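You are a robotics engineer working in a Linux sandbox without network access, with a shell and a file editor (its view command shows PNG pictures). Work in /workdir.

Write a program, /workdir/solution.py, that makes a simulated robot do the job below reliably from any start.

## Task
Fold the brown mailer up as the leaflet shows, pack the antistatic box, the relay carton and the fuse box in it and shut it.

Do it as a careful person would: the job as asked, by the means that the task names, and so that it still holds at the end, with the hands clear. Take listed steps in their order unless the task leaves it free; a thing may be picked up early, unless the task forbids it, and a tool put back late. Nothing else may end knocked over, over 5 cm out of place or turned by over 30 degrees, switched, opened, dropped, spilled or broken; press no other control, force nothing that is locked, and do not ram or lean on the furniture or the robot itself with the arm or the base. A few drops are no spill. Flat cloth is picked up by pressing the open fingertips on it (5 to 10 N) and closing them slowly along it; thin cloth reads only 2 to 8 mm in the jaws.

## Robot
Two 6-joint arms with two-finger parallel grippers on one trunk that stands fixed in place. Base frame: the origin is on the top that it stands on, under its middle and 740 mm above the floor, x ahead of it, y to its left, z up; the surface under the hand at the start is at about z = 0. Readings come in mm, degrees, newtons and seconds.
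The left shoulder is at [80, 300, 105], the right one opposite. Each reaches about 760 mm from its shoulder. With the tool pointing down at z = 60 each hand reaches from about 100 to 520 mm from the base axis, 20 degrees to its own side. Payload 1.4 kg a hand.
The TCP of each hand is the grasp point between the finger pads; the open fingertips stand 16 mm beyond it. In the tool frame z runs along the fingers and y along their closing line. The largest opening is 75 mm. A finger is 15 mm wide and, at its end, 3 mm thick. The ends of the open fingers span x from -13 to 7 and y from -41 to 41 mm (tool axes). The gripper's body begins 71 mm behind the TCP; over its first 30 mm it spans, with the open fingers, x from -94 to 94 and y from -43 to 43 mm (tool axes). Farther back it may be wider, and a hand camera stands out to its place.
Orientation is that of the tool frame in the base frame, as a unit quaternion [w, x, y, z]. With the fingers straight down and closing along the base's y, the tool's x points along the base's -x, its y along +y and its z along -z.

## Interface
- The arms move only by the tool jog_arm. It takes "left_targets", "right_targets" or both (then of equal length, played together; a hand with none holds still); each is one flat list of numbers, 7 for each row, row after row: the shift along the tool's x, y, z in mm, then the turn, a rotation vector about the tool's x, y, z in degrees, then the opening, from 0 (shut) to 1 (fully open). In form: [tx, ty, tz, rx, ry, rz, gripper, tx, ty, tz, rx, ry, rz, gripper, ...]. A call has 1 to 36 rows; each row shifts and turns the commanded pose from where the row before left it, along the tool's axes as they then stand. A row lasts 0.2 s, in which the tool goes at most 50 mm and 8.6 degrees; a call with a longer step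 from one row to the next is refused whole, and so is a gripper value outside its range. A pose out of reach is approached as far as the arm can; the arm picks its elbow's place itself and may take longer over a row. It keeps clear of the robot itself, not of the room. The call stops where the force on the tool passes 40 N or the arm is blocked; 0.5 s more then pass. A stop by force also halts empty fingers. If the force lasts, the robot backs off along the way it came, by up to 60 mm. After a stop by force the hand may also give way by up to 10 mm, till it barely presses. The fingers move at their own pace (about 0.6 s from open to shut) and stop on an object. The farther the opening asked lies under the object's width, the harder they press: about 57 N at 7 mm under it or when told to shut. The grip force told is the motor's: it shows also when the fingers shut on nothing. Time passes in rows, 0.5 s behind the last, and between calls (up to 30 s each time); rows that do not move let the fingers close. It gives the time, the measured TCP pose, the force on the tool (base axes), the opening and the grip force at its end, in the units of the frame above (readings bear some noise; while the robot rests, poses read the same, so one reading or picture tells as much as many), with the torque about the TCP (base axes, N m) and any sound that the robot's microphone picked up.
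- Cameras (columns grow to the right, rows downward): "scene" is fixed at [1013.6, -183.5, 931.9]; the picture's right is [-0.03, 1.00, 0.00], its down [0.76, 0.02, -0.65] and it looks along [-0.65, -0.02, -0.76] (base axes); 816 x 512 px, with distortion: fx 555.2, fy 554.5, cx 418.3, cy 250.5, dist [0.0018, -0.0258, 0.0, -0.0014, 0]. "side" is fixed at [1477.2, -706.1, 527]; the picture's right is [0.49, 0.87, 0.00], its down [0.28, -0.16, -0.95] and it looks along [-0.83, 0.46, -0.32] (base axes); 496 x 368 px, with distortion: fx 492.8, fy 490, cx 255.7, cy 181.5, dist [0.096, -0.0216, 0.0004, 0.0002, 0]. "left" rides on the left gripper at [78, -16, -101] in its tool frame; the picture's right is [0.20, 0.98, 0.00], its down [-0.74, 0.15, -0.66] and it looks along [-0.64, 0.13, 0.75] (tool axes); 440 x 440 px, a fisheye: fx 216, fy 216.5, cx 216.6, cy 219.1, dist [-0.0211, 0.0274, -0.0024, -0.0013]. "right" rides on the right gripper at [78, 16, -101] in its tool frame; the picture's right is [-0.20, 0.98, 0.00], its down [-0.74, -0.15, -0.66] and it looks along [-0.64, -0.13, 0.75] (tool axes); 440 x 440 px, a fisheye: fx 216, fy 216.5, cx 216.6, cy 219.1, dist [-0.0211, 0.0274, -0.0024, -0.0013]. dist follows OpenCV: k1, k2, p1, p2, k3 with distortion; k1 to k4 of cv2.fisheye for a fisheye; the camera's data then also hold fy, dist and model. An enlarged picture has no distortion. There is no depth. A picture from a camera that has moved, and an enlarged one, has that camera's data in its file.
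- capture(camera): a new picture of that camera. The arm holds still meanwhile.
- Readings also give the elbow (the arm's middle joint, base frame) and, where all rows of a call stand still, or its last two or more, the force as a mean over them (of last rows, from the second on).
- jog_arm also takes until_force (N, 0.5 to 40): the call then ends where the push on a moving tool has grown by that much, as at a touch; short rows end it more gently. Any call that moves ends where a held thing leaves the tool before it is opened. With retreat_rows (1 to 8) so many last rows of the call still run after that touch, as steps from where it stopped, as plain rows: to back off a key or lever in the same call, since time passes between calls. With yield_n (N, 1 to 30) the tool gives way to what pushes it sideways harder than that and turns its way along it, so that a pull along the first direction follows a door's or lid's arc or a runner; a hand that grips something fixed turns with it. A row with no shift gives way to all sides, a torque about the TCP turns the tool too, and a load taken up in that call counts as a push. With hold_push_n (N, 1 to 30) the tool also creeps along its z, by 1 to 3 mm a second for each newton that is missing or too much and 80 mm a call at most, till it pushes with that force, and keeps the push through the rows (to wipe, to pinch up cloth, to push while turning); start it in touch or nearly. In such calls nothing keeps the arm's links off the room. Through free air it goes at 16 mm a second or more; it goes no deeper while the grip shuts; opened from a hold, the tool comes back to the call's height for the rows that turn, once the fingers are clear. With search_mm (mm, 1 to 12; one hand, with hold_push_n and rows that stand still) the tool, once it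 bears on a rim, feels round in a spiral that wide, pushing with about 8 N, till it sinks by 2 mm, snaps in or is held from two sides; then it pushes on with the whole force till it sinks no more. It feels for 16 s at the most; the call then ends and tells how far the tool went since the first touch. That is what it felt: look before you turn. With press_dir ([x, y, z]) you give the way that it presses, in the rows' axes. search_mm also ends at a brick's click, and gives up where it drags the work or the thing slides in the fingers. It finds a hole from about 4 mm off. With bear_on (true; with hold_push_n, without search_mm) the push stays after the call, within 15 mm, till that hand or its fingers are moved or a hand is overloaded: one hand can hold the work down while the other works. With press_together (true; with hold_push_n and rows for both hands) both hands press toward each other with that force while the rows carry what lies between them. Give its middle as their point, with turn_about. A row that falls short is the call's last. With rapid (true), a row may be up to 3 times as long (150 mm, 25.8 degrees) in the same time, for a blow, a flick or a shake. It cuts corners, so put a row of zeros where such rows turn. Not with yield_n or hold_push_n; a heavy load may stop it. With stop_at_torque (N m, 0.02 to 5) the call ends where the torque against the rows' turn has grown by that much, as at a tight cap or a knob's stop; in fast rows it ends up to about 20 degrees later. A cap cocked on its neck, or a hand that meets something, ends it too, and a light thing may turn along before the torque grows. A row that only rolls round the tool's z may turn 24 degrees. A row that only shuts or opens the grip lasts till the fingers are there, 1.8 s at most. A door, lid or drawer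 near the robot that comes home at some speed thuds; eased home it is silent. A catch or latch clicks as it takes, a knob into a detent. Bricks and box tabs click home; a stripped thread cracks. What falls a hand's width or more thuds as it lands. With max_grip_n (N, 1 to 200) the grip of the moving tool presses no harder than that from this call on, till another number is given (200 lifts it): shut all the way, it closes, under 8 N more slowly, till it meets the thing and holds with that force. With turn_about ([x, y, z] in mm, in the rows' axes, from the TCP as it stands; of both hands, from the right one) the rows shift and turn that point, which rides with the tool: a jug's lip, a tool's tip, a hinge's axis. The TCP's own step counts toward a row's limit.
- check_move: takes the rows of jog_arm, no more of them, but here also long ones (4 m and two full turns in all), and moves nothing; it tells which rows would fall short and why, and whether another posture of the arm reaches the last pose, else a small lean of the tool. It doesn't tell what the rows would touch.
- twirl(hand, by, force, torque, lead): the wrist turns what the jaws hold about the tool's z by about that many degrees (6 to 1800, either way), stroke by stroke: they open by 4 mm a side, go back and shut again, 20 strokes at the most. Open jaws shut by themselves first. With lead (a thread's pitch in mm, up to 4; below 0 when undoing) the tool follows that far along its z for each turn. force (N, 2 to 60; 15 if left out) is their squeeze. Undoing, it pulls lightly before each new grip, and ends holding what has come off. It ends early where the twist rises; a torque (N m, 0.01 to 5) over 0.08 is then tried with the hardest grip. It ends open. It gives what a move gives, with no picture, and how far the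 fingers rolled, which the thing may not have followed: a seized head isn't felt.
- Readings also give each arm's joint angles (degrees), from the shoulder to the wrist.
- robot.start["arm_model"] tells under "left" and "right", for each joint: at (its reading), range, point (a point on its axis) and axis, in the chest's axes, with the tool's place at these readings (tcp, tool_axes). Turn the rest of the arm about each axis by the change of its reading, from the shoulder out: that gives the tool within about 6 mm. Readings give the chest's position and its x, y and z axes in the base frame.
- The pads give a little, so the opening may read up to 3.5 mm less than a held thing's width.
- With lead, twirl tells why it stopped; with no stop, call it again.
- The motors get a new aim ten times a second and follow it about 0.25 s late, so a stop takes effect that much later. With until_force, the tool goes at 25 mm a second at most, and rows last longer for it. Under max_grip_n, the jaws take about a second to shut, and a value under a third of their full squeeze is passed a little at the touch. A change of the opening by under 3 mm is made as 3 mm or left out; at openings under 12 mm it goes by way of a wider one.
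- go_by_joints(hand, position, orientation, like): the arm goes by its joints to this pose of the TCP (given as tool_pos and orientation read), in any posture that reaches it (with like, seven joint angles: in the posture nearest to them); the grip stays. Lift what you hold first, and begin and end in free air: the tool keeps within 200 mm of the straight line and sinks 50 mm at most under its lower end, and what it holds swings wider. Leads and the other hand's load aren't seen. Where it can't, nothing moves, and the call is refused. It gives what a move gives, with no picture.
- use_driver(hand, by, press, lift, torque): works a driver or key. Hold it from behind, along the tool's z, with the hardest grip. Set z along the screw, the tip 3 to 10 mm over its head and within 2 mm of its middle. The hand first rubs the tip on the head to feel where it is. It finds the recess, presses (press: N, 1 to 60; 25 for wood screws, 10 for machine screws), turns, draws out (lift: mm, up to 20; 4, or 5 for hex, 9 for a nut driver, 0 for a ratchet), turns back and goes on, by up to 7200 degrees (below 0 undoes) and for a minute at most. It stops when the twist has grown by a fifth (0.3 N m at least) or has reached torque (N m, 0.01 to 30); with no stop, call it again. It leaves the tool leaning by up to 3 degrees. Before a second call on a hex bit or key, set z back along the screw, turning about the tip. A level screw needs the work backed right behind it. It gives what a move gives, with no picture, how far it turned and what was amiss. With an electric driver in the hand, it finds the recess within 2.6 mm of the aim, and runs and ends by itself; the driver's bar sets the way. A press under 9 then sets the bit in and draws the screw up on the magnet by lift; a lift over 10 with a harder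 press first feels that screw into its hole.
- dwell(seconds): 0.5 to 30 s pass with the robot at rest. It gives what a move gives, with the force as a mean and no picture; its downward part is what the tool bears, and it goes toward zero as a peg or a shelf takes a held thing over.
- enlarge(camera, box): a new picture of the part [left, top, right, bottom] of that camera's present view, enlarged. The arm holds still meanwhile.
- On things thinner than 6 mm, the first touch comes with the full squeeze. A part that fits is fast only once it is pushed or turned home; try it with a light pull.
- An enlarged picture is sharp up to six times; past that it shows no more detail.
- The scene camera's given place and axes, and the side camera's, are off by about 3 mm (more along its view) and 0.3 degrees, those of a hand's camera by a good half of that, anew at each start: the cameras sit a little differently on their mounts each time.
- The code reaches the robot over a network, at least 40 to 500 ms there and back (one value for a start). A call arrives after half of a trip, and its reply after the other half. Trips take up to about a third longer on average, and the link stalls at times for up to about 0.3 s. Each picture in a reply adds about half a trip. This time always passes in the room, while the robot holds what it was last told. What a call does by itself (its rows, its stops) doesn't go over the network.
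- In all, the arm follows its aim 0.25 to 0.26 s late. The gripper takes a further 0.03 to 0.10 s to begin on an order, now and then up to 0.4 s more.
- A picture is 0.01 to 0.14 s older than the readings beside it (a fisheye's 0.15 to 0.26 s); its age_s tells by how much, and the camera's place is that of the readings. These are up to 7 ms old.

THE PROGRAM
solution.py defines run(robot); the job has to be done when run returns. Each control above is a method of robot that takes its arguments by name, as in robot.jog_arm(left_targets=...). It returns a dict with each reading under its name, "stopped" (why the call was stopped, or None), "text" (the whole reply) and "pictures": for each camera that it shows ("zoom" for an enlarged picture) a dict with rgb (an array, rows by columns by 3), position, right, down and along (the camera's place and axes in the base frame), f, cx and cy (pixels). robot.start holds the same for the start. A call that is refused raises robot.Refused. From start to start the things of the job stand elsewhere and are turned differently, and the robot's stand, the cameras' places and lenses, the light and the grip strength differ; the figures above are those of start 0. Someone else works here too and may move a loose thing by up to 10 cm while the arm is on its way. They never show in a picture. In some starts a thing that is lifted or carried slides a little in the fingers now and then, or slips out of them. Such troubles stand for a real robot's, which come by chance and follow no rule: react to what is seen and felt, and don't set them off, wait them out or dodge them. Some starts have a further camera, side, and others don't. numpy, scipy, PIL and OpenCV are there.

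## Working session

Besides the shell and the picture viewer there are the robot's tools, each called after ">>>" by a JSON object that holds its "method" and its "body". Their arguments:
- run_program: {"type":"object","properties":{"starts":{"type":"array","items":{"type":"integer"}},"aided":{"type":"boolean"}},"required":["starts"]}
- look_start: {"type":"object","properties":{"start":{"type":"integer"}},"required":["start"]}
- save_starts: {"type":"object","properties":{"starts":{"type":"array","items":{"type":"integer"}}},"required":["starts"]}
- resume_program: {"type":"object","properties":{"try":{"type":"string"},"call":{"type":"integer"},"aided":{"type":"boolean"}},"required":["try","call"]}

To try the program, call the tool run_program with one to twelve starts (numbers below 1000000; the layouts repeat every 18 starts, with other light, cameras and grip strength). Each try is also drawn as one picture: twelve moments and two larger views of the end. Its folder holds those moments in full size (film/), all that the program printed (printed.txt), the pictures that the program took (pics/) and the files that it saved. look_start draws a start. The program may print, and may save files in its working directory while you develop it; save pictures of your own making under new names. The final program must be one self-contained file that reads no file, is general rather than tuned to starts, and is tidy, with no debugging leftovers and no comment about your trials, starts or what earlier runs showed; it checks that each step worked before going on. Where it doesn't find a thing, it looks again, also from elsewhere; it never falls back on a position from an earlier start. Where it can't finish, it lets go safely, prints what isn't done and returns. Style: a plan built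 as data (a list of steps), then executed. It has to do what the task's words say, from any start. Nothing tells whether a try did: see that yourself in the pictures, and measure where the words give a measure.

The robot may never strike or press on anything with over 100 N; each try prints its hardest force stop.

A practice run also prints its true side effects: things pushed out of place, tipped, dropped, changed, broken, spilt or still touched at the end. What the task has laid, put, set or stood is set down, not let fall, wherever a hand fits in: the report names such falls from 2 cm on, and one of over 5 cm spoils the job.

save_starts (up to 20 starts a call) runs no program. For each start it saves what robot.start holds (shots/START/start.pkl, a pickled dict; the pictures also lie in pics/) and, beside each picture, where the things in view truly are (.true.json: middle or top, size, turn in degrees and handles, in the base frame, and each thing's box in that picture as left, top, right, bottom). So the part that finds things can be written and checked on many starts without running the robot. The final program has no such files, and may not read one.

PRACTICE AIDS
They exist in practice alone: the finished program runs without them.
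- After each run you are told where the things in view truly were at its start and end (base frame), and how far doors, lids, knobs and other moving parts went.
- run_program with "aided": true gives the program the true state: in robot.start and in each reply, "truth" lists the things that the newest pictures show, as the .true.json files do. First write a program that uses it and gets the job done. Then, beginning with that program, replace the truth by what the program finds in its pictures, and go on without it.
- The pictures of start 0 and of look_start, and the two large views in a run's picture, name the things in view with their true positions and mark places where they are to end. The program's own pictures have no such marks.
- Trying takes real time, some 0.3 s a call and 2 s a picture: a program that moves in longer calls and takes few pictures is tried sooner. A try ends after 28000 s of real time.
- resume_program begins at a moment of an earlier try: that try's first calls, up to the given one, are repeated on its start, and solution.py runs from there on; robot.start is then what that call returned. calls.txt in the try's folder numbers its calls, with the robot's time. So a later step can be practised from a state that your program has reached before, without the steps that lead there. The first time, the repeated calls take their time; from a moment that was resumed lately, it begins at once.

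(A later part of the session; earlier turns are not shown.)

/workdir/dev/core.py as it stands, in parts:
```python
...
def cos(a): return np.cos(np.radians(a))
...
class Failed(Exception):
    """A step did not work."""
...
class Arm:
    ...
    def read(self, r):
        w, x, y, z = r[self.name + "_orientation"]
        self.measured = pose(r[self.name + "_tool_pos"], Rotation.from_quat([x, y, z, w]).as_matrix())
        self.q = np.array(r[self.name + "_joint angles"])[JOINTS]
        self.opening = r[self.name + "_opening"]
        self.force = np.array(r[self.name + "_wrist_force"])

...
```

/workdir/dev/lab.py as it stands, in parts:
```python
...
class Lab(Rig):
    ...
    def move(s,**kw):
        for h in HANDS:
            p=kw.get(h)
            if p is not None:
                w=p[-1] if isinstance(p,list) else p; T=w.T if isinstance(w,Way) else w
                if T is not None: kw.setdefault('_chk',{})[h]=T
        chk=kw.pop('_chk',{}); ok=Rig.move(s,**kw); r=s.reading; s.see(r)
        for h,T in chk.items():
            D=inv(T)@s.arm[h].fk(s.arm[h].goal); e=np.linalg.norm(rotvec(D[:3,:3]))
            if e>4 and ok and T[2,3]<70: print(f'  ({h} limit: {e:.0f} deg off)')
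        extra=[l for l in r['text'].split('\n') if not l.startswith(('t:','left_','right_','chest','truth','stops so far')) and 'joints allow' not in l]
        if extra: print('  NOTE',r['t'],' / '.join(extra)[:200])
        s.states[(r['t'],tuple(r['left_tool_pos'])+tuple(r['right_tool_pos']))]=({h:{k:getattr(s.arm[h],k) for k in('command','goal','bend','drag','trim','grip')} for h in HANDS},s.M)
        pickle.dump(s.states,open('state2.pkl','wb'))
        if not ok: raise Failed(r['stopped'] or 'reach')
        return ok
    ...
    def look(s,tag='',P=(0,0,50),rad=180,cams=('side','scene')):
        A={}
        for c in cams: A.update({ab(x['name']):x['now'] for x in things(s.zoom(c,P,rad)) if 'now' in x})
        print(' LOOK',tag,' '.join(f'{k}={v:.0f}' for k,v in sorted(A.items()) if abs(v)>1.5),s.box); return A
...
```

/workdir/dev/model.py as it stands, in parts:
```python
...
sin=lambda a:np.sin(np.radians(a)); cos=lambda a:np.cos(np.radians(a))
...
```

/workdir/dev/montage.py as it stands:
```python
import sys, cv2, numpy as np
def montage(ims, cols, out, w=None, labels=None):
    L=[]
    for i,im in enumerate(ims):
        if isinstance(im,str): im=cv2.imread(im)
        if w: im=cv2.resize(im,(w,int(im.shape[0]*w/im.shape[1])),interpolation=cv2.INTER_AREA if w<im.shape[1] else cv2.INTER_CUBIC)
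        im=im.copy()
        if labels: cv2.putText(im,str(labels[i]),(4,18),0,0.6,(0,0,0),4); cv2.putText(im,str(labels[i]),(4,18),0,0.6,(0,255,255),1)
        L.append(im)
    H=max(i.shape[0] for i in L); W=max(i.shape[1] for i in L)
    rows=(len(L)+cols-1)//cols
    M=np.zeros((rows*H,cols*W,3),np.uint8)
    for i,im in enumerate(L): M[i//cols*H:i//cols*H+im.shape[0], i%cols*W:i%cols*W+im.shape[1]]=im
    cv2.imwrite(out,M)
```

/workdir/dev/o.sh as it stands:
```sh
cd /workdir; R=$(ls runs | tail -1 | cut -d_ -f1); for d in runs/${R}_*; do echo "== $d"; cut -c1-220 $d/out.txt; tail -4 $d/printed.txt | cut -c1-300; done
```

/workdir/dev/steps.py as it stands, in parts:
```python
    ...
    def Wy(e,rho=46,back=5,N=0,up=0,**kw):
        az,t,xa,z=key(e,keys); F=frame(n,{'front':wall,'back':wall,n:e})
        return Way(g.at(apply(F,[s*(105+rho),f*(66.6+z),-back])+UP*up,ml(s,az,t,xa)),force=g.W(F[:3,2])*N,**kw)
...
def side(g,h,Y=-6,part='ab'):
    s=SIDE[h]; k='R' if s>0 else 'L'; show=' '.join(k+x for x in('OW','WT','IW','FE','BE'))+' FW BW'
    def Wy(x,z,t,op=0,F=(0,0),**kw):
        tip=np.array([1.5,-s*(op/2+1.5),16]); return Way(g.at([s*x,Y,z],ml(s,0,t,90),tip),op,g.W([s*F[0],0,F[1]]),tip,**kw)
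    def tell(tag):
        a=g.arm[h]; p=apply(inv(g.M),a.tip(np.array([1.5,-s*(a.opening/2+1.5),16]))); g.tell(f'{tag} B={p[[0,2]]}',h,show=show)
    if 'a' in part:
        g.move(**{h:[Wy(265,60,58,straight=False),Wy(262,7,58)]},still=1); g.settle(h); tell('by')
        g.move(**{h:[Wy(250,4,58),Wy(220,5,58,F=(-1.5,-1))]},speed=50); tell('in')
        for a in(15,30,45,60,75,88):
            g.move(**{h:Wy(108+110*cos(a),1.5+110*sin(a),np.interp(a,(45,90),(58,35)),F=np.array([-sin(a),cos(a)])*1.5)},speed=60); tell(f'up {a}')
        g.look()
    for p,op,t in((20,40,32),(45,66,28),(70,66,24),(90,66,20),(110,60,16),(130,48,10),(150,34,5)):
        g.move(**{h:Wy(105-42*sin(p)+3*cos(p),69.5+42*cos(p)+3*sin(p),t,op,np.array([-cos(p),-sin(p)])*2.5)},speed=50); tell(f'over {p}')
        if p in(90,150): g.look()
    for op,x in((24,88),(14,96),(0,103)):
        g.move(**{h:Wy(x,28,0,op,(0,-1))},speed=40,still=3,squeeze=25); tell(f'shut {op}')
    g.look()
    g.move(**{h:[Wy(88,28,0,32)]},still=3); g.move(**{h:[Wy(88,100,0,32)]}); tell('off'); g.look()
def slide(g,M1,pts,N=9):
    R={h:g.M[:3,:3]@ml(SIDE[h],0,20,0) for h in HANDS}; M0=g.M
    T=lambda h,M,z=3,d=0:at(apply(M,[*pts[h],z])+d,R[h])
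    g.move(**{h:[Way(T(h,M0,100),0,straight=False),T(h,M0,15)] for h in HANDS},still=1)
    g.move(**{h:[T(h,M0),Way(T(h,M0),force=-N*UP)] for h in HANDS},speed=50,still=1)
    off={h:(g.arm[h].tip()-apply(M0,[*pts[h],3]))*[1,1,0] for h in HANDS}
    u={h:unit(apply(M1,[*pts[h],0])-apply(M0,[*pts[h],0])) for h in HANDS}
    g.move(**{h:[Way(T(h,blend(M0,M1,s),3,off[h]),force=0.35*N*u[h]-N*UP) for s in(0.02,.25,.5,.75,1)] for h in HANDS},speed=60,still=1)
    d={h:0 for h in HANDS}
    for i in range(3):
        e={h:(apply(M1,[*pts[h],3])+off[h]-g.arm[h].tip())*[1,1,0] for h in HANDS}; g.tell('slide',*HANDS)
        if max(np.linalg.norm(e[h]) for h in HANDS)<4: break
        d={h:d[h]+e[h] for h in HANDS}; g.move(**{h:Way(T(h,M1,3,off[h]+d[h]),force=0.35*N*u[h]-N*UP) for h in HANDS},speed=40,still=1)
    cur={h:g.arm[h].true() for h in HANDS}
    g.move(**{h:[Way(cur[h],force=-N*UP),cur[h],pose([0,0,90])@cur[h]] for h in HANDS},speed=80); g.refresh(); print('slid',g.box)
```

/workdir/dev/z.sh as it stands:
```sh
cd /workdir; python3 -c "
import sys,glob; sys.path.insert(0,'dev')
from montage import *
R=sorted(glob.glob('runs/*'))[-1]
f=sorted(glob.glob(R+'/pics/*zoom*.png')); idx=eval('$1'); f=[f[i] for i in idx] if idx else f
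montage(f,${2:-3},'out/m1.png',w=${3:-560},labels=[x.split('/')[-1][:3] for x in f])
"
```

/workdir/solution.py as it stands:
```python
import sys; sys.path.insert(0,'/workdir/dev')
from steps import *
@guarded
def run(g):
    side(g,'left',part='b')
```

>>> {"method": "resume_program", "body": {"try": "026_start0", "call": 207, "aided": true}}

```text
start 0: the program ran to its end; ended at 325 s after 20 calls; force stops 0; side effects: spares mailer is still touched; picture: runs/027_start0/film.png
truly, at the start (base frame, mm): brown mailer middle [294.0, -70.0, 2.0], turned 100.0 degrees; antistatic box middle [561.0, -452.0, 9.0], turned -44.0 degrees; brown mailer inside top [290.0, -71.0, 3.0], turned 100.0 degrees; relay carton middle [516.0, -112.0, 9.0], turned 39.0 degrees; fuse box middle [452.0, -293.0, 9.0], turned -65.0 degrees; brown mailer left inner wall middle [331.0, -283.0, 2.0], turned to 0.0 degrees (shut 90.0, open 0.0); brown mailer left wall top middle [325.0, -247.0, 2.0], turned to 0.0 degrees (shut 90.0, open 0.0); brown mailer left front ear middle [415.0, -186.0, 2.0], turned to -0.0 degrees (shut 90.0, open 0.0); brown mailer left outer wall middle [318.0, -210.0, 2.0], turned to 0.0 degrees (shut 90.0, open 0.0); brown mailer left back ear middle [219.0, -220.0, 2.0], turned to 0.0 degrees (shut 90.0, open 0.0); brown mailer right inner wall middle [257.0, 144.0, 2.0], turned to 0.0 degrees (shut 90.0, open 0.0); brown mailer right front ear middle [368.0, 80.0, 2.0], turned to -0.0 degrees (shut 90.0, open 0.0); brown mailer right wall top middle [263.0, 107.0, 2.0], turned to 0.0 degrees (shut 90.0, open 0.0); brown mailer front wall middle [393.0, -53.0, 2.0], turned to 0.0 degrees (shut 90.0, open 0.0); brown mailer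 right outer wall middle [269.0, 71.0, 2.0], turned to 0.0 degrees (shut 90.0, open 0.0); brown mailer left lid wing middle [117.0, -225.0, 2.0], turned to 0.0 degrees (shut 90.0, open 0.0)
truly, at the end (base frame, mm): brown mailer middle [358.0, -36.0, 2.0], turned 90.0 degrees; antistatic box middle [561.0, -452.0, 9.0], turned -44.0 degrees; brown mailer inside top [354.0, -36.0, 3.0], turned 90.0 degrees; relay carton middle [574.0, -108.0, 9.0], turned 40.0 degrees; fuse box middle [503.0, -290.0, 9.0], turned -81.0 degrees; brown mailer right inner wall middle [358.0, 90.0, 78.0], turned to 75.2 degrees (shut 90.0, open 0.0); brown mailer right wall top middle [358.0, 117.0, 57.0], turned to 21.8 degrees (shut 90.0, open 0.0); brown mailer left outer wall middle [358.0, -179.0, 2.0], turned to 0.1 degrees (shut 90.0, open 0.0); brown mailer back wall middle [289.0, -36.0, 36.0], turned to 85.4 degrees (shut 90.0, open 0.0); brown mailer right front ear middle [398.0, 72.0, 37.0], turned to 83.2 degrees (shut 90.0, open 0.0); brown mailer right back ear middle [319.0, 72.0, 37.0], turned to 83.2 degrees (shut 90.0, open 0.0); brown mailer front wall middle [427.0, -36.0, 35.0], turned to 85.4 degrees (shut 90.0, open 0.0); brown mailer right outer wall middle [358.0, 94.0, 28.0], turned to 49.6 degrees (shut 90.0, open 0.0); brown mailer right lid wing middle [268.0, 86.0, 133.0], turned to 5.4 degrees (shut 90.0, open 0.0); brown mailer left back ear middle [271.0, -165.0, 33.0], turned to -36.9 degrees (shut 90.0, open 0.0); brown mailer left front ear middle [446.0, -164.0, 33.0], turned to -40.6 degrees (shut 90.0, open 0.0)
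truly, parts that move: brown mailer left inner wall turns from 90 (shut) to 0 (open) degrees: 0 at the start, 0 to 13.4 on the way, 13.4 at the end; brown mailer left wall top turns from 90 (shut) to 0 (open) degrees: 0 at the start, 0 to 0.3 on the way, 0.3 at the end; brown mailer left front ear turns from 90 (shut) to 0 (open) degrees: -0 at the start, -40.8 to -0 on the way, -40.6 at the end; brown mailer left outer wall turns from 90 (shut) to 0 (open) degrees: 0 at the start, 0 to 0.1 on the way, 0.1 at the end; brown mailer left back ear turns from 90 (shut) to 0 (open) degrees: 0 at the start, -36.9 to 0 on the way, -36.9 at the end; brown mailer right inner wall turns from 90 (shut) to 0 (open) degrees: 0 at the start, 0 to 136 on the way, 75.2 at the end; brown mailer right front ear turns from 90 (shut) to 0 (open) degrees: -0 at the start, -40.8 to 136.4 on the way, 83.2 at the end; brown mailer right wall top turns from 90 (shut) to 0 (open) degrees: 0 at the start, 0 to 48 on the way, 21.8 at the end
```

```bash
cd /workdir; sh dev/o.sh; sh dev/z.sh "[2,3,4,5,6,7]" 2 600
```

```text
== runs/027_start0
over 20 B=[ 85.1 118.5] t=309 | l (103,-8,106) e(-9,-2,8) P(-0.6,-0.1,-2.0) o40 | ROW=84 RWT=10 RIW=28 RFE=88 RBE=88 FW=83 BW=82 box(0,-1,2) 0
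over 45 B=[ 71.1 108.1] t=310 | l (101,-7,91) e(-7,-1,6) P(-0.4,-0.3,-2.7) o66 | ROW=90 RWT=12 RIW=31 RFE=90 RBE=90 FW=83 BW=82 box(0,-1,2) 0
over 70 B=[59.7 92.9] t=311 | l (91,-7,78) e(-7,-1,5) P(0.4,-0.4,-3.3) o66 | ROW=90 RWT=17 RIW=48 RFE=90 RBE=90 FW=83 BW=82 box(0,-1,2) 0
over 90 B=[59.7 74.3] t=312 | l (92,-6,62) e(-3,-0,1) P(1.0,-0.3,-2.7) o66 | ROW=87 RWT=17 RIW=74 RFE=89 RBE=89 FW=83 BW=82 box(0,-1,2) 0
 LOOK  BW=82 FW=83 LBE=-37 LFE=-41 RBE=89 RFE=89 RIW=74 RLW=5 ROW=87 RWT=17 (358.0, -36.0, 2.0, 90.0, 0)
over 110 B=[66.8 57.5] t=314 | l (97,-6,49) e(2,-0,-0) P(0.8,0.0,-2.4) o59 | ROW=83 RWT=17 RIW=98 RFE=88 RBE=88 FW=83 BW=82 box(0,-1,2) 0
over 130 B=[69.6 50.8] t=315 | l (95,-7,46) e(-1,-1,6) P(1.4,-0.1,-4.1) o50 | ROW=84 RWT=15 RIW=108 RFE=88 RBE=88 FW=83 BW=83 box(0,-1,2) 0
over 150 B=[78.1 39.5] t=316 | l (97,-7,38) e(-3,-1,5) P(2.6,-0.1,-2.9) o34 | ROW=88 RWT=14 RIW=126 RFE=89 RBE=89 FW=85 BW=85 box(0,-1,2) 0
 LOOK  BW=85 FW=85 LBE=-37 LFE=-41 RBE=89 RFE=89 RIW=126 ROW=88 RWT=14 (358.0, -36.0, 2.0, 90.0, 0)
shut 24 B=[84.  34.3] t=318 | l (97,-7,34) e(-4,-1,6) P(0.6,-0.2,-3.2) o23 | ROW=90 RWT=18 RIW=136 RFE=90 RBE=90 FW=85 BW=85 box(0,-1,2) 0
shut 14 B=[91.4 33.8] t=320 | l (101,-7,34) e(-4,-1,6) P(0.2,0.1,-3.2) o16 | ROW=90 RWT=35 RIW=130 RFE=90 RBE=90 FW=85 BW=85 box(0,-1,2) 0
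shut 0 B=[95.6 33.8] t=322 | l (103,-7,34) e(-2,-1,6) P(-0.1,0.2,-3.4) o12 | ROW=90 RWT=46 RIW=127 RFE=90 RBE=90 FW=85 BW=85 box(0,-1,2) 0
 LOOK  BW=85 FW=85 LBE=-37 LFE=-41 RBE=90 RFE=90 RIW=126 ROW=90 RWT=48 (358.0, -36.0, 2.0, 90.0, 0)
off B=[ 85.4 101.4] t=325 | l (103,-4,101) e(-2,2,1) P(0.3,-0.3,-0.4) o33 | ROW=50 RWT=22 RIW=75 RFE=83 RBE=83 FW=85 BW=85 box(0,-1,2) 0
 LOOK  BW=85 FW=85 LBE=-37 LFE=-41 RBE=83 RFE=83 RIW=75 RLW=5 ROW=50 RWT=22 (358.0, -36.0, 2.0, 90.0, 0)
```

View /workdir/out/m1.png

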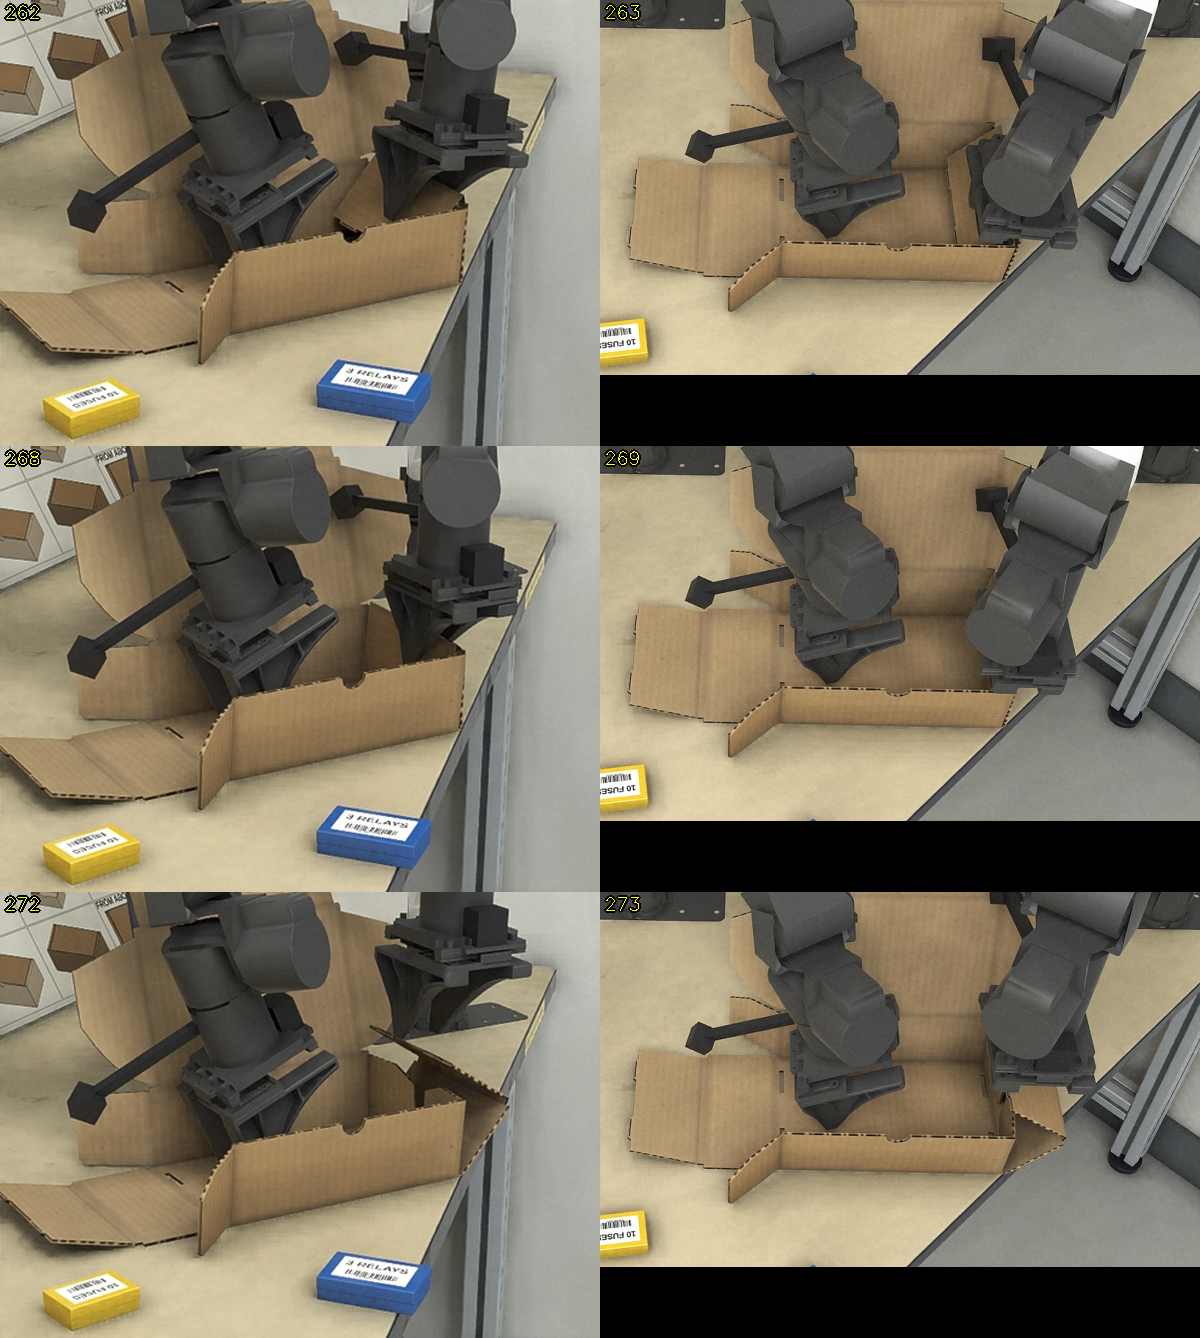

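```bash
cd /workdir; python3 - <<'E'
s=open('dev/steps.py').read()
a=s.index("    for p,op,t in((20,40,32)"); b=s.index("    for op,x in((24,88)")
new='''    for p,r,op,t in((10,30,40,35),(35,22,60,32),(60,20,60,28),(85,20,60,24),(105,20,60,20),(115,28,60,16),(125,38,52,12),(140,41,42,8),(155,42,32,4)):
        g.move(**{h:Wy(104-r*sin(p)+3*cos(p),70+r*cos(p)+3*sin(p),t,op,np.array([-cos(p),-sin(p)])*110/(r+3))},speed=50); tell(f'over {p}')
        if p in(105,155): g.look()
'''
s=s[:a]+new+s[b:]
s=s.replace("squeeze=25); tell(f'shut","squeeze=40); tell(f'shut")
open('dev/steps.py','w').write(s)
E
```

```text
(no output)
```

>>> {"method": "resume_program", "body": {"try": "026_start0", "call": 207, "aided": true}}

```text
start 0: the program ran to its end; ended at 320 s after 16 calls; force stops 0; side effects: spares mailer right side is still touched; spares mailer right inner is still touched; picture: runs/028_start0/film.png
truly, at the start (base frame, mm): brown mailer middle [294.0, -70.0, 2.0], turned 100.0 degrees; antistatic box middle [561.0, -452.0, 9.0], turned -44.0 degrees; brown mailer inside top [290.0, -71.0, 3.0], turned 100.0 degrees; relay carton middle [516.0, -112.0, 9.0], turned 39.0 degrees; fuse box middle [452.0, -293.0, 9.0], turned -65.0 degrees; brown mailer left inner wall middle [331.0, -283.0, 2.0], turned to 0.0 degrees (shut 90.0, open 0.0); brown mailer left wall top middle [325.0, -247.0, 2.0], turned to 0.0 degrees (shut 90.0, open 0.0); brown mailer left front ear middle [415.0, -186.0, 2.0], turned to -0.0 degrees (shut 90.0, open 0.0); brown mailer left outer wall middle [318.0, -210.0, 2.0], turned to 0.0 degrees (shut 90.0, open 0.0); brown mailer left back ear middle [219.0, -220.0, 2.0], turned to 0.0 degrees (shut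 90.0, open 0.0); brown mailer right inner wall middle [257.0, 144.0, 2.0], turned to 0.0 degrees (shut 90.0, open 0.0); brown mailer right front ear middle [368.0, 80.0, 2.0], turned to -0.0 degrees (shut 90.0, open 0.0); brown mailer right wall top middle [263.0, 107.0, 2.0], turned to 0.0 degrees (shut 90.0, open 0.0); brown mailer front wall middle [393.0, -53.0, 2.0], turned to 0.0 degrees (shut 90.0, open 0.0); brown mailer right outer wall middle [269.0, 71.0, 2.0], turned to 0.0 degrees (shut 90.0, open 0.0); brown mailer left lid wing middle [117.0, -225.0, 2.0], turned to 0.0 degrees (shut 90.0, open 0.0)
truly, at the end (base frame, mm): brown mailer middle [358.0, -36.0, 2.0], turned 90.0 degrees; antistatic box middle [561.0, -452.0, 9.0], turned -44.0 degrees; brown mailer inside top [354.0, -36.0, 3.0], turned 90.0 degrees; relay carton middle [574.0, -108.0, 9.0], turned 40.0 degrees; fuse box middle [503.0, -290.0, 9.0], turned -81.0 degrees; brown mailer right inner wall middle [358.0, 54.0, 46.0], turned to 133.5 degrees (shut 90.0, open 0.0); brown mailer right wall top middle [358.0, 70.0, 73.0], turned to 19.8 degrees (shut 90.0, open 0.0); brown mailer right outer wall middle [358.0, 72.0, 36.0], turned to 90.3 degrees (shut 90.0, open 0.0); brown mailer right front ear middle [398.0, 69.0, 37.0], turned to 89.9 degrees (shut 90.0, open 0.0); brown mailer right back ear middle [318.0, 69.0, 37.0], turned to 89.9 degrees (shut 90.0, open 0.0); brown mailer left outer wall middle [358.0, -179.0, 2.0], turned to 0.1 degrees (shut 90.0, open 0.0); brown mailer back wall middle [288.0, -36.0, 36.0], turned to 84.0 degrees (shut 90.0, open 0.0); brown mailer front wall middle [428.0, -36.0, 35.0], turned to 84.0 degrees (shut 90.0, open 0.0); brown mailer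 left back ear middle [270.0, -165.0, 32.0], turned to -36.9 degrees (shut 90.0, open 0.0); brown mailer left front ear middle [447.0, -164.0, 32.0], turned to -40.6 degrees (shut 90.0, open 0.0); brown mailer left wall top middle [358.0, -216.0, 2.0], turned to 0.3 degrees (shut 90.0, open 0.0)
truly, parts that move: brown mailer left inner wall turns from 90 (shut) to 0 (open) degrees: 0 at the start, 0 to 0 on the way, 0 at the end; brown mailer left wall top turns from 90 (shut) to 0 (open) degrees: 0 at the start, 0 to 0.3 on the way, 0.3 at the end; brown mailer left front ear turns from 90 (shut) to 0 (open) degrees: -0 at the start, -40.6 to -0 on the way, -40.6 at the end; brown mailer left outer wall turns from 90 (shut) to 0 (open) degrees: 0 at the start, 0 to 0.1 on the way, 0.1 at the end; brown mailer left back ear turns from 90 (shut) to 0 (open) degrees: 0 at the start, -36.9 to 0 on the way, -36.9 at the end; brown mailer right inner wall turns from 90 (shut) to 0 (open) degrees: 0 at the start, 0 to 134.4 on the way, 133.5 at the end; brown mailer right front ear turns from 90 (shut) to 0 (open) degrees: -0 at the start, -0 to 89.9 on the way, 89.9 at the end; brown mailer right wall top turns from 90 (shut) to 0 (open) degrees: 0 at the start, 0 to 19.8 on the way, 19.8 at the end
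```

```bash
cd /workdir; sh dev/o.sh
```

```text
== runs/028_start0
over 10 B=[ 91.8 110.8] t=309 | l (109,-8,98) e(-11,-2,10) P(-1.0,-0.2,-1.8) o40 | ROW=83 RWT=10 RIW=28 RFE=88 RBE=88 FW=83 BW=82 box(0,-1,2) 0
over 35 B=[82.9 97.2] t=310 | l (109,-6,79) e(-12,-0,6) P(-0.1,-0.4,-2.4) o60 | ROW=90 RWT=12 RIW=30 RFE=90 RBE=90 FW=83 BW=82 box(0,-1,2) 0
over 60 B=[78.2 89.8] t=311 | l (105,-7,74) e(-11,-1,6) P(0.5,-0.5,-4.8) o60 | ROW=90 RWT=16 RIW=38 RFE=90 RBE=90 FW=83 BW=82 box(0,-1,2) 0
over 85 B=[79.6 76. ] t=312 | l (108,-6,63) e(-5,-0,1) P(1.1,-0.4,-4.5) o60 | ROW=85 RWT=18 RIW=70 RFE=89 RBE=89 FW=83 BW=82 box(0,-1,2) 0
over 105 B=[90.  64.5] t=313 | l (120,-7,54) e(6,-1,-2) P(0.8,-0.2,-4.4) o60 | ROW=78 RWT=16 RIW=99 RFE=87 RBE=87 FW=83 BW=82 box(0,-1,2) 0
 LOOK  BW=82 FW=83 LBE=-37 LFE=-41 RBE=87 RFE=87 RIW=99 RLW=5 ROW=78 RWT=16 (358.0, -36.0, 2.0, 90.0, 0)
over 115 B=[83.6 59.7] t=314 | l (114,-6,52) e(7,0,-0) P(0.3,0.0,-3.8) o60 | ROW=83 RWT=16 RIW=104 RFE=88 RBE=88 FW=83 BW=82 box(0,-1,2) 0
over 125 B=[76.  51.7] t=315 | l (103,-5,46) e(5,1,1) P(0.6,-0.2,-3.3) o53 | ROW=86 RWT=14 RIW=112 RFE=89 RBE=89 FW=83 BW=82 box(0,-1,2) 0
over 140 B=[74.6 45.2] t=317 | l (98,-7,42) e(-0,-1,4) P(1.7,-0.2,-3.4) o44 | ROW=87 RWT=14 RIW=118 RFE=89 RBE=89 FW=83 BW=83 box(0,-1,2) 0
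over 155 B=[82.7 36.9] t=318 | l (100,-6,36) e(-1,-0,4) P(2.1,-0.3,-2.7) o31 | ROW=90 RWT=14 RIW=134 RFE=90 RBE=90 FW=84 BW=84 box(0,-1,2) 0
 LOOK  BW=84 FW=84 LBE=-37 LFE=-41 RBE=90 RFE=90 RIW=134 ROW=90 RWT=14 (358.0, -36.0, 2.0, 90.0, 0)
  NOTE 319.7 stopped in row 3 (left hand): the held thing left the tool; the commanded pose is now the measured one
FAILED stopped in row 3 (left hand): the held thing left the tool; the commanded pose is now the measured one
 LOOK  BW=84 FW=84 LBE=-37 LFE=-41 RBE=90 RFE=90 RIW=134 ROW=90 RWT=20 (358.0, -36.0, 2.0, 90.0, 0)
```

```bash
cd /workdir; python3 - <<'E'
s=open('dev/steps.py').read()
a=s.index("    for p,r,op,t in((10,30,40,35)"); b=s.index("    for op,x in((24,88)")
new='''    for x,z,t,F in((100,108,50,(-2,0)),(80,97,62,(-2,-1.5)),(72,78,66,(-1,-3)),(72,66,66,(-3,-8)),(70,64,66,(-6,-16)),(68,62,66,(-6,-20))):
        g.move(**{h:Wy(x,z,t,0,F)},speed=50,still=2); tell(f'flat {z}')
    g.look()
    g.move(**{h:[Wy(75,80,60,0,(0,-2)),Wy(88,102,35,0,(-1,0))]},speed=80); tell('back')
    for p,r,op,t in((30,40,60,30),(60,40,64,26),(90,40,62,20),(115,40,56,14),(135,41,46,8),(155,42,32,4)):
        g.move(**{h:Wy(103-r*sin(p)+3*cos(p),70+r*cos(p)+3*sin(p),t,op,np.array([-cos(p),-sin(p)])*2)},speed=50); tell(f'over {p}')
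    g.look()
'''
s=s[:a]+new+s[b:]
s=s.replace("for op,x in((24,88),(14,96),(0,103)):","for op,x in((0,103),):")
open('dev/steps.py','w').write(s)
E
```

```text
(no output)
```

>>> {"method": "resume_program", "body": {"try": "026_start0", "call": 207, "aided": true}}

```text
start 0: the program ran to its end; ended at 333 s after 24 calls; force stops 0; side effects: spares mailer is still touched; picture: runs/029_start0/film.png
truly, at the start (base frame, mm): brown mailer middle [294.0, -70.0, 2.0], turned 100.0 degrees; antistatic box middle [561.0, -452.0, 9.0], turned -44.0 degrees; brown mailer inside top [290.0, -71.0, 3.0], turned 100.0 degrees; relay carton middle [516.0, -112.0, 9.0], turned 39.0 degrees; fuse box middle [452.0, -293.0, 9.0], turned -65.0 degrees; brown mailer left inner wall middle [331.0, -283.0, 2.0], turned to 0.0 degrees (shut 90.0, open 0.0); brown mailer left wall top middle [325.0, -247.0, 2.0], turned to 0.0 degrees (shut 90.0, open 0.0); brown mailer left front ear middle [415.0, -186.0, 2.0], turned to -0.0 degrees (shut 90.0, open 0.0); brown mailer left outer wall middle [318.0, -210.0, 2.0], turned to 0.0 degrees (shut 90.0, open 0.0); brown mailer left back ear middle [219.0, -220.0, 2.0], turned to 0.0 degrees (shut 90.0, open 0.0); brown mailer right inner wall middle [257.0, 144.0, 2.0], turned to 0.0 degrees (shut 90.0, open 0.0); brown mailer right front ear middle [368.0, 80.0, 2.0], turned to -0.0 degrees (shut 90.0, open 0.0); brown mailer right wall top middle [263.0, 107.0, 2.0], turned to 0.0 degrees (shut 90.0, open 0.0); brown mailer front wall middle [393.0, -53.0, 2.0], turned to 0.0 degrees (shut 90.0, open 0.0); brown mailer right outer wall middle [269.0, 71.0, 2.0], turned to 0.0 degrees (shut 90.0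, open 0.0); brown mailer left lid wing middle [117.0, -225.0, 2.0], turned to 0.0 degrees (shut 90.0, open 0.0)
truly, at the end (base frame, mm): brown mailer middle [358.0, -36.0, 2.0], turned 90.0 degrees; antistatic box middle [561.0, -452.0, 9.0], turned -44.0 degrees; brown mailer inside top [354.0, -36.0, 3.0], turned 90.0 degrees; relay carton middle [574.0, -108.0, 9.0], turned 40.0 degrees; fuse box middle [503.0, -290.0, 9.0], turned -81.0 degrees; brown mailer right inner wall middle [358.0, 129.0, 74.0], turned to 39.6 degrees (shut 90.0, open 0.0); brown mailer left outer wall middle [358.0, -179.0, 2.0], turned to 0.1 degrees (shut 90.0, open 0.0); brown mailer right front ear middle [401.0, 77.0, 38.0], turned to 72.7 degrees (shut 90.0, open 0.0); brown mailer back wall middle [287.0, -36.0, 35.0], turned to 82.0 degrees (shut 90.0, open 0.0); brown mailer right back ear middle [316.0, 78.0, 38.0], turned to 71.8 degrees (shut 90.0, open 0.0); brown mailer front wall middle [429.0, -36.0, 35.0], turned to 82.6 degrees (shut 90.0, open 0.0); brown mailer right wall top middle [358.0, 133.0, 39.0], turned to 29.3 degrees (shut 90.0, open 0.0); brown mailer right lid wing middle [260.0, 86.0, 131.0], turned to 5.3 degrees (shut 90.0, open 0.0); brown mailer right outer wall middle [358.0, 102.0, 19.0], turned to 30.0 degrees (shut 90.0, open 0.0); brown mailer left back ear middle [269.0, -165.0, 31.0], turned to -36.9 degrees (shut 90.0, open 0.0); brown mailer left front ear middle [448.0, -164.0, 31.0], turned to -40.6 degrees (shut 90.0, open 0.0)
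truly, parts that move: brown mailer left inner wall turns from 90 (shut) to 0 (open) degrees: 0 at the start, 0 to 0 on the way, 0 at the end; brown mailer left wall top turns from 90 (shut) to 0 (open) degrees: 0 at the start, 0 to 0.3 on the way, 0.2 at the end; brown mailer left front ear turns from 90 (shut) to 0 (open) degrees: -0 at the start, -40.6 to -0 on the way, -40.6 at the end; brown mailer left outer wall turns from 90 (shut) to 0 (open) degrees: 0 at the start, 0 to 0.1 on the way, 0.1 at the end; brown mailer left back ear turns from 90 (shut) to 0 (open) degrees: 0 at the start, -36.9 to 0 on the way, -36.9 at the end; brown mailer right inner wall turns from 90 (shut) to 0 (open) degrees: 0 at the start, 0 to 82.6 on the way, 39.6 at the end; brown mailer right front ear turns from 90 (shut) to 0 (open) degrees: -0 at the start, -0 to 94 on the way, 72.7 at the end; brown mailer right wall top turns from 90 (shut) to 0 (open) degrees: 0 at the start, 0 to 64.2 on the way, 29.3 at the end
```

```bash
cd /workdir; sh dev/o.sh
```

```text
== runs/029_start0
flat 108 B=[ 94.7 115. ] t=309 | l (96,-9,114) e(-5,-3,7) P(0.0,0.1,-0.7) | ROW=81 RWT=10 RIW=28 RFE=88 RBE=88 FW=83 BW=82 box(0,-1,2) 0
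flat 97 B=[ 75.  104.5] t=311 | l (76,-7,103) e(-5,-1,7) P(0.8,0.0,-2.1) | ROW=90 RWT=12 RIW=31 RFE=90 RBE=90 FW=83 BW=82 box(0,-1,2) 0
flat 78 B=[69.3 84.3] t=313 | l (70,-6,83) e(-3,-0,6) P(-0.0,-0.6,-3.8) | ROW=90 RWT=19 RIW=54 RFE=90 RBE=90 FW=83 BW=82 box(0,-1,2) 0
flat 66 B=[69.2 66.7] t=314 | l (70,-5,65) e(-3,1,1) P(-1.0,-0.5,-6.7) | ROW=90 RWT=19 RIW=83 RFE=90 RBE=90 FW=83 BW=82 box(0,-1,2) 0
flat 64 B=[67.1 64.7] t=316 | l (68,-5,63) e(-3,1,1) P(-3.8,-0.4,-14.8) | ROW=91 RWT=29 RIW=72 RFE=94 RBE=94 FW=83 BW=82 box(0,-1,2) 0
flat 62 B=[64.2 60.4] t=318 | l (65,-5,59) e(-4,1,-2) P(-3.2,-0.6,-18.2) | ROW=91 RWT=64 RIW=44 RFE=93 RBE=93 FW=83 BW=82 box(0,-1,2) 0
 LOOK  BW=82 FW=83 LBE=-37 LFE=-41 RBE=93 RFE=93 RIW=44 ROW=91 RWT=64 (358.0, -36.0, 2.0, 90.0, 0)
back B=[ 83.9 107.1] t=321 | l (85,-7,106) e(-4,-1,5) P(-0.1,0.0,-0.7) | ROW=49 RWT=32 RIW=43 RFE=81 RBE=81 FW=83 BW=82 box(0,-1,2) 0
over 30 B=[ 79.6 112.9] t=322 | l (106,-8,96) e(-6,-2,6) P(-0.4,-0.1,-1.9) o60 | ROW=24 RWT=36 RIW=50 RFE=69 RBE=72 FW=83 BW=82 box(0,-1,2) 0
over 60 B=[68.2 91.4] t=323 | l (99,-7,77) e(-1,-1,-1) P(-0.1,-0.2,-1.0) o64 | ROW=25 RWT=31 RIW=42 RFE=69 RBE=72 FW=83 BW=82 box(0,-1,2) 0
over 90 B=[66.1 69.6] t=324 | l (96,-6,59) e(2,-0,-3) P(-0.0,-0.1,-1.2) o60 | ROW=25 RWT=30 RIW=41 RFE=69 RBE=72 FW=83 BW=82 box(0,-1,2) 0
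over 115 B=[71.2 51.1] t=325 | l (100,-5,45) e(6,1,-4) P(0.1,-0.1,-0.7) o56 | ROW=25 RWT=29 RIW=40 RFE=69 RBE=72 FW=83 BW=82 box(0,-1,2) 0
over 135 B=[79.3 39.5] t=326 | l (104,-4,37) e(8,2,-3) P(0.2,-0.2,-0.7) o47 | ROW=25 RWT=29 RIW=40 RFE=69 RBE=71 FW=83 BW=82 box(0,-1,2) 0
over 155 B=[92.3 30.8] t=328 | l (110,-3,30) e(10,3,-2) P(-0.0,-0.4,-0.7) o32 | ROW=27 RWT=29 RIW=40 RFE=71 RBE=71 FW=83 BW=82 box(0,-1,2) 0
 LOOK  BW=82 FW=83 LBE=-37 LFE=-41 RBE=71 RFE=71 RIW=40 ROW=27 RWT=29 (358.0, -36.0, 2.0, 90.0, 0)
shut 0 B=[101.4  28.3] t=330 | l (104,-2,28) e(-0,4,0) P(-0.2,-0.6,-0.9) o2 | ROW=30 RWT=29 RIW=40 RFE=89 RBE=72 FW=83 BW=82 box(0,-1,2) 0
 LOOK  BW=82 FW=83 LBE=-37 LFE=-41 RBE=72 RFE=89 RIW=40 ROW=30 RWT=29 (358.0, -36.0, 2.0, 90.0, 0)
off B=[86.6 99.7] t=333 | l (104,-6,100) e(-1,0,-0) P(0.4,0.1,0.3) o32 | ROW=30 RWT=29 RIW=40 RFE=73 RBE=72 FW=83 BW=82 box(0,-1,2) 0
 LOOK  BW=82 FW=83 LBE=-37 LFE=-41 RBE=72 RFE=73 RIW=40 RLW=5 ROW=30 RWT=29 (358.0, -36.0, 2.0, 90.0, 0)
```

```bash
cd /workdir; python3 - <<'E'
s=open('dev/lab.py').read()
s=s.replace("        if not ok: raise Failed(r['stopped'] or 'reach')","        if not ok and 'held thing left' in (r['stopped'] or ''): return s.move(**kw)\n        if not ok: raise Failed(r['stopped'] or 'reach')")
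open('dev/lab.py','w').write(s)
s=open('dev/steps.py').read()
a=s.index("    for x,z,t,F in((100,108,50"); b=s.index("def slide(")
new='''    if 'b' in part:
        for p,op,t in((20,40,32),(45,66,28),(70,66,24),(90,66,20),(110,60,16),(130,48,10),(150,34,5)):
            g.move(**{h:Wy(105-38*sin(p)+3*cos(p),69.5+38*cos(p)+3*sin(p),t,op,np.array([-cos(p),-sin(p)])*2)},speed=50); tell(f'over {p}')
        for N,D in((12,18),(25,25),(60,10)):
            g.move(**{h:Wy(104,30,0,0,(0,-D))},speed=20,still=8,squeeze=N); tell(f'shut {N}')
            g.move(**{h:Wy(96,36,0,16)},speed=40,still=3); tell('ease')
    if 'c' in part:
        for x,z,t,F in((100,108,50,(-2,0)),(80,97,66,(-2,-1.5)),(74,78,70,(-1,-3)),(74,68,70,(-3,-8)),(70,64,70,(-8,-18)),(68,60,70,(-8,-22))):
            g.move(**{h:Wy(x,z,t,0,F)},speed=50,still=2); tell(f'flat {z}')
        g.move(**{h:[Wy(85,74,70,0,(0,-2)),Wy(130,80,70),Wy(180,85,70,45)]},speed=80); tell('back'); g.look()
    if 'd' in part:
        for a in(45,60,75,90):
            g.move(**{h:Wy(108+82*cos(a+24),1.5+82*sin(a+24),115-a,45,np.array([-sin(a+24),cos(a+24)])*1.5)},speed=50); tell(f'again {a}')
        for p,op,t in((100,45,20),(120,42,14),(140,36,8),(155,28,3)):
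            g.move(**{h:Wy(102-36*sin(p)+3*cos(p),70+36*cos(p)+3*sin(p),t,op,np.array([-cos(p),-sin(p)])*2)},speed=50); tell(f'over {p}')
        g.move(**{h:Wy(104,32,0,0,(0,-5))},speed=20,still=8,squeeze=40); tell('shut')
    g.look()
    g.move(**{h:[Wy(88,32,0,32)]},still=3); g.move(**{h:[Wy(88,100,0,32)]}); tell('off'); g.look()
'''
open('dev/steps.py','w').write(s[:a]+new+s[b:])
E
```

```text
(no output)
```

>>> {"method": "resume_program", "body": {"try": "026_start0", "call": 207, "aided": true}}

```text
start 0: the program ran to its end; ended at 343 s after 20 calls; force stops 0; side effects: none; picture: runs/030_start0/film.png
truly, at the start (base frame, mm): brown mailer middle [294.0, -70.0, 2.0], turned 100.0 degrees; antistatic box middle [561.0, -452.0, 9.0], turned -44.0 degrees; brown mailer inside top [290.0, -71.0, 3.0], turned 100.0 degrees; relay carton middle [516.0, -112.0, 9.0], turned 39.0 degrees; fuse box middle [452.0, -293.0, 9.0], turned -65.0 degrees; brown mailer left inner wall middle [331.0, -283.0, 2.0], turned to 0.0 degrees (shut 90.0, open 0.0); brown mailer left wall top middle [325.0, -247.0, 2.0], turned to 0.0 degrees (shut 90.0, open 0.0); brown mailer left front ear middle [415.0, -186.0, 2.0], turned to -0.0 degrees (shut 90.0, open 0.0); brown mailer left outer wall middle [318.0, -210.0, 2.0], turned to 0.0 degrees (shut 90.0, open 0.0); brown mailer left back ear middle [219.0, -220.0, 2.0], turned to 0.0 degrees (shut 90.0, open 0.0); brown mailer right inner wall middle [257.0, 144.0, 2.0], turned to 0.0 degrees (shut 90.0, open 0.0); brown mailer right front ear middle [368.0, 80.0, 2.0], turned to -0.0 degrees (shut 90.0, open 0.0); brown mailer right wall top middle [263.0, 107.0, 2.0], turned to 0.0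 degrees (shut 90.0, open 0.0); brown mailer front wall middle [393.0, -53.0, 2.0], turned to 0.0 degrees (shut 90.0, open 0.0); brown mailer right outer wall middle [269.0, 71.0, 2.0], turned to 0.0 degrees (shut 90.0, open 0.0); brown mailer left lid wing middle [117.0, -225.0, 2.0], turned to 0.0 degrees (shut 90.0, open 0.0)
truly, at the end (base frame, mm): brown mailer middle [354.0, -22.0, 2.0], turned 91.0 degrees; antistatic box middle [561.0, -452.0, 9.0], turned -44.0 degrees; brown mailer inside top [350.0, -22.0, 3.0], turned 91.0 degrees; relay carton middle [574.0, -108.0, 9.0], turned 40.0 degrees; fuse box middle [503.0, -290.0, 9.0], turned -81.0 degrees; brown mailer right inner wall middle [352.0, 100.0, 74.0], turned to 73.7 degrees (shut 90.0, open 0.0); brown mailer left outer wall middle [357.0, -164.0, 2.0], turned to 0.3 degrees (shut 90.0, open 0.0); brown mailer right wall top middle [352.0, 130.0, 57.0], turned to 32.1 degrees (shut 90.0, open 0.0); brown mailer right front ear middle [391.0, 86.0, 36.0], turned to 84.8 degrees (shut 90.0, open 0.0); brown mailer right back ear middle [314.0, 85.0, 36.0], turned to 84.6 degrees (shut 90.0, open 0.0); brown mailer right outer wall middle [352.0, 108.0, 28.0], turned to 50.4 degrees (shut 90.0, open 0.0); brown mailer back wall middle [286.0, -23.0, 36.0], turned to 86.9 degrees (shut 90.0, open 0.0); brown mailer front wall middle [423.0, -21.0, 35.0], turned to 87.1 degrees (shut 90.0, open 0.0); brown mailer left back ear middle [270.0, -152.0, 33.0], turned to -36.8 degrees (shut 90.0, open 0.0); brown mailer left front ear middle [444.0, -149.0, 33.0], turned to -39.2 degrees (shut 90.0, open 0.0); brown mailer right lid wing middle [265.0, 99.0, 133.0], turned to 5.3 degrees (shut 90.0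, open 0.0)
truly, parts that move: brown mailer left inner wall turns from 90 (shut) to 0 (open) degrees: 0 at the start, 0 to 0 on the way, 0 at the end; brown mailer left wall top turns from 90 (shut) to 0 (open) degrees: 0 at the start, 0 to 0.3 on the way, 0.2 at the end; brown mailer left front ear turns from 90 (shut) to 0 (open) degrees: -0 at the start, -40.6 to -0 on the way, -39.2 at the end; brown mailer left outer wall turns from 90 (shut) to 0 (open) degrees: 0 at the start, 0 to 3 on the way, 0.3 at the end; brown mailer left back ear turns from 90 (shut) to 0 (open) degrees: 0 at the start, -36.9 to 0 on the way, -36.8 at the end; brown mailer right inner wall turns from 90 (shut) to 0 (open) degrees: 0 at the start, 0 to 125.5 on the way, 73.7 at the end; brown mailer right front ear turns from 90 (shut) to 0 (open) degrees: -0 at the start, -0 to 90 on the way, 84.8 at the end; brown mailer right wall top turns from 90 (shut) to 0 (open) degrees: 0 at the start, 0 to 58.9 on the way, 32.1 at the end
```

```bash
cd /workdir; sh dev/o.sh | tail -12; sed -i "s/part='b'/part='cd'/" solution.py
```

```text
over 130 B=[72.9 53.9] t=314 | l (98,-8,49) e(-1,-2,6) P(1.3,-0.0,-3.9) o48 | ROW=83 RWT=15 RIW=107 RFE=88 RBE=88 FW=83 BW=83 box(0,-1,2) 0
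  NOTE 316.3 stopped in row 1 (left hand): the held thing left the tool; the commanded pose is now the measured one
over 150 B=[89.7 41.4] t=318 | l (108,-7,40) e(6,-1,4) P(0.5,0.3,-2.8) o33 | ROW=88 RWT=13 RIW=126 RFE=89 RBE=89 FW=84 BW=84 box(11,0,2) 0
shut 12 B=[112.9  12. ] t=322 | l (119,-6,12) e(13,-0,-18) P(-0.9,0.5,-10.9) o9 | ROW=90 RWT=59 RIW=121 RFE=90 RBE=90 FW=85 BW=85 box(15,-1,2) 0
ease B=[103.3  24.9] t=325 | l (112,-7,25) e(6,-1,-11) P(-1.2,0.1,4.3) o14 | ROW=90 RWT=50 RIW=123 RFE=90 RBE=90 FW=85 BW=86 box(12,-1,8) 0 tilt 3
shut 25 B=[106.2  10.5] t=330 | l (112,-8,11) e(6,-2,-19) P(0.3,0.4,-17.3) o8 | ROW=90 RWT=59 RIW=121 RFE=90 RBE=90 FW=85 BW=86 box(8,-1,2) 0
ease B=[101.   24.6] t=333 | l (110,-7,25) e(5,-1,-11) P(-1.0,-0.1,4.4) o16 | ROW=90 RWT=51 RIW=122 RFE=90 RBE=90 FW=84 BW=86 box(10,-1,7) 1 tilt 3
shut 60 B=[105.1  13.1] t=337 | l (111,-7,13) e(5,-1,-17) P(-0.1,0.4,-3.1) o8 | ROW=90 RWT=58 RIW=122 RFE=90 RBE=90 FW=84 BW=86 box(6,1,2) 0
ease B=[101.7  26.3] t=340 | l (110,-6,27) e(5,-0,-9) P(-0.8,0.1,3.8) o14 | ROW=90 RWT=51 RIW=122 RFE=90 RBE=90 FW=85 BW=86 box(10,1,7) 0 tilt 3
 LOOK  BW=86 FW=85 LBE=-37 LFE=-40 LOW=3 RBE=90 RFE=90 RIW=122 ROW=90 RWT=51 (356.0, -26.0, 7.0, 90.0, 3)
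off B=[92.9 94.5] t=343 | l (110,-6,95) e(4,-0,-5) P(-0.7,0.3,2.2) o30 | ROW=50 RWT=32 RIW=74 RFE=85 RBE=85 FW=87 BW=87 box(14,3,2) 1
 LOOK  BW=87 FW=87 LBE=-37 LFE=-39 RBE=85 RFE=85 RIW=74 RLW=5 ROW=50 RWT=32 (354.0, -22.0, 2.0, 91.0, 0)
```

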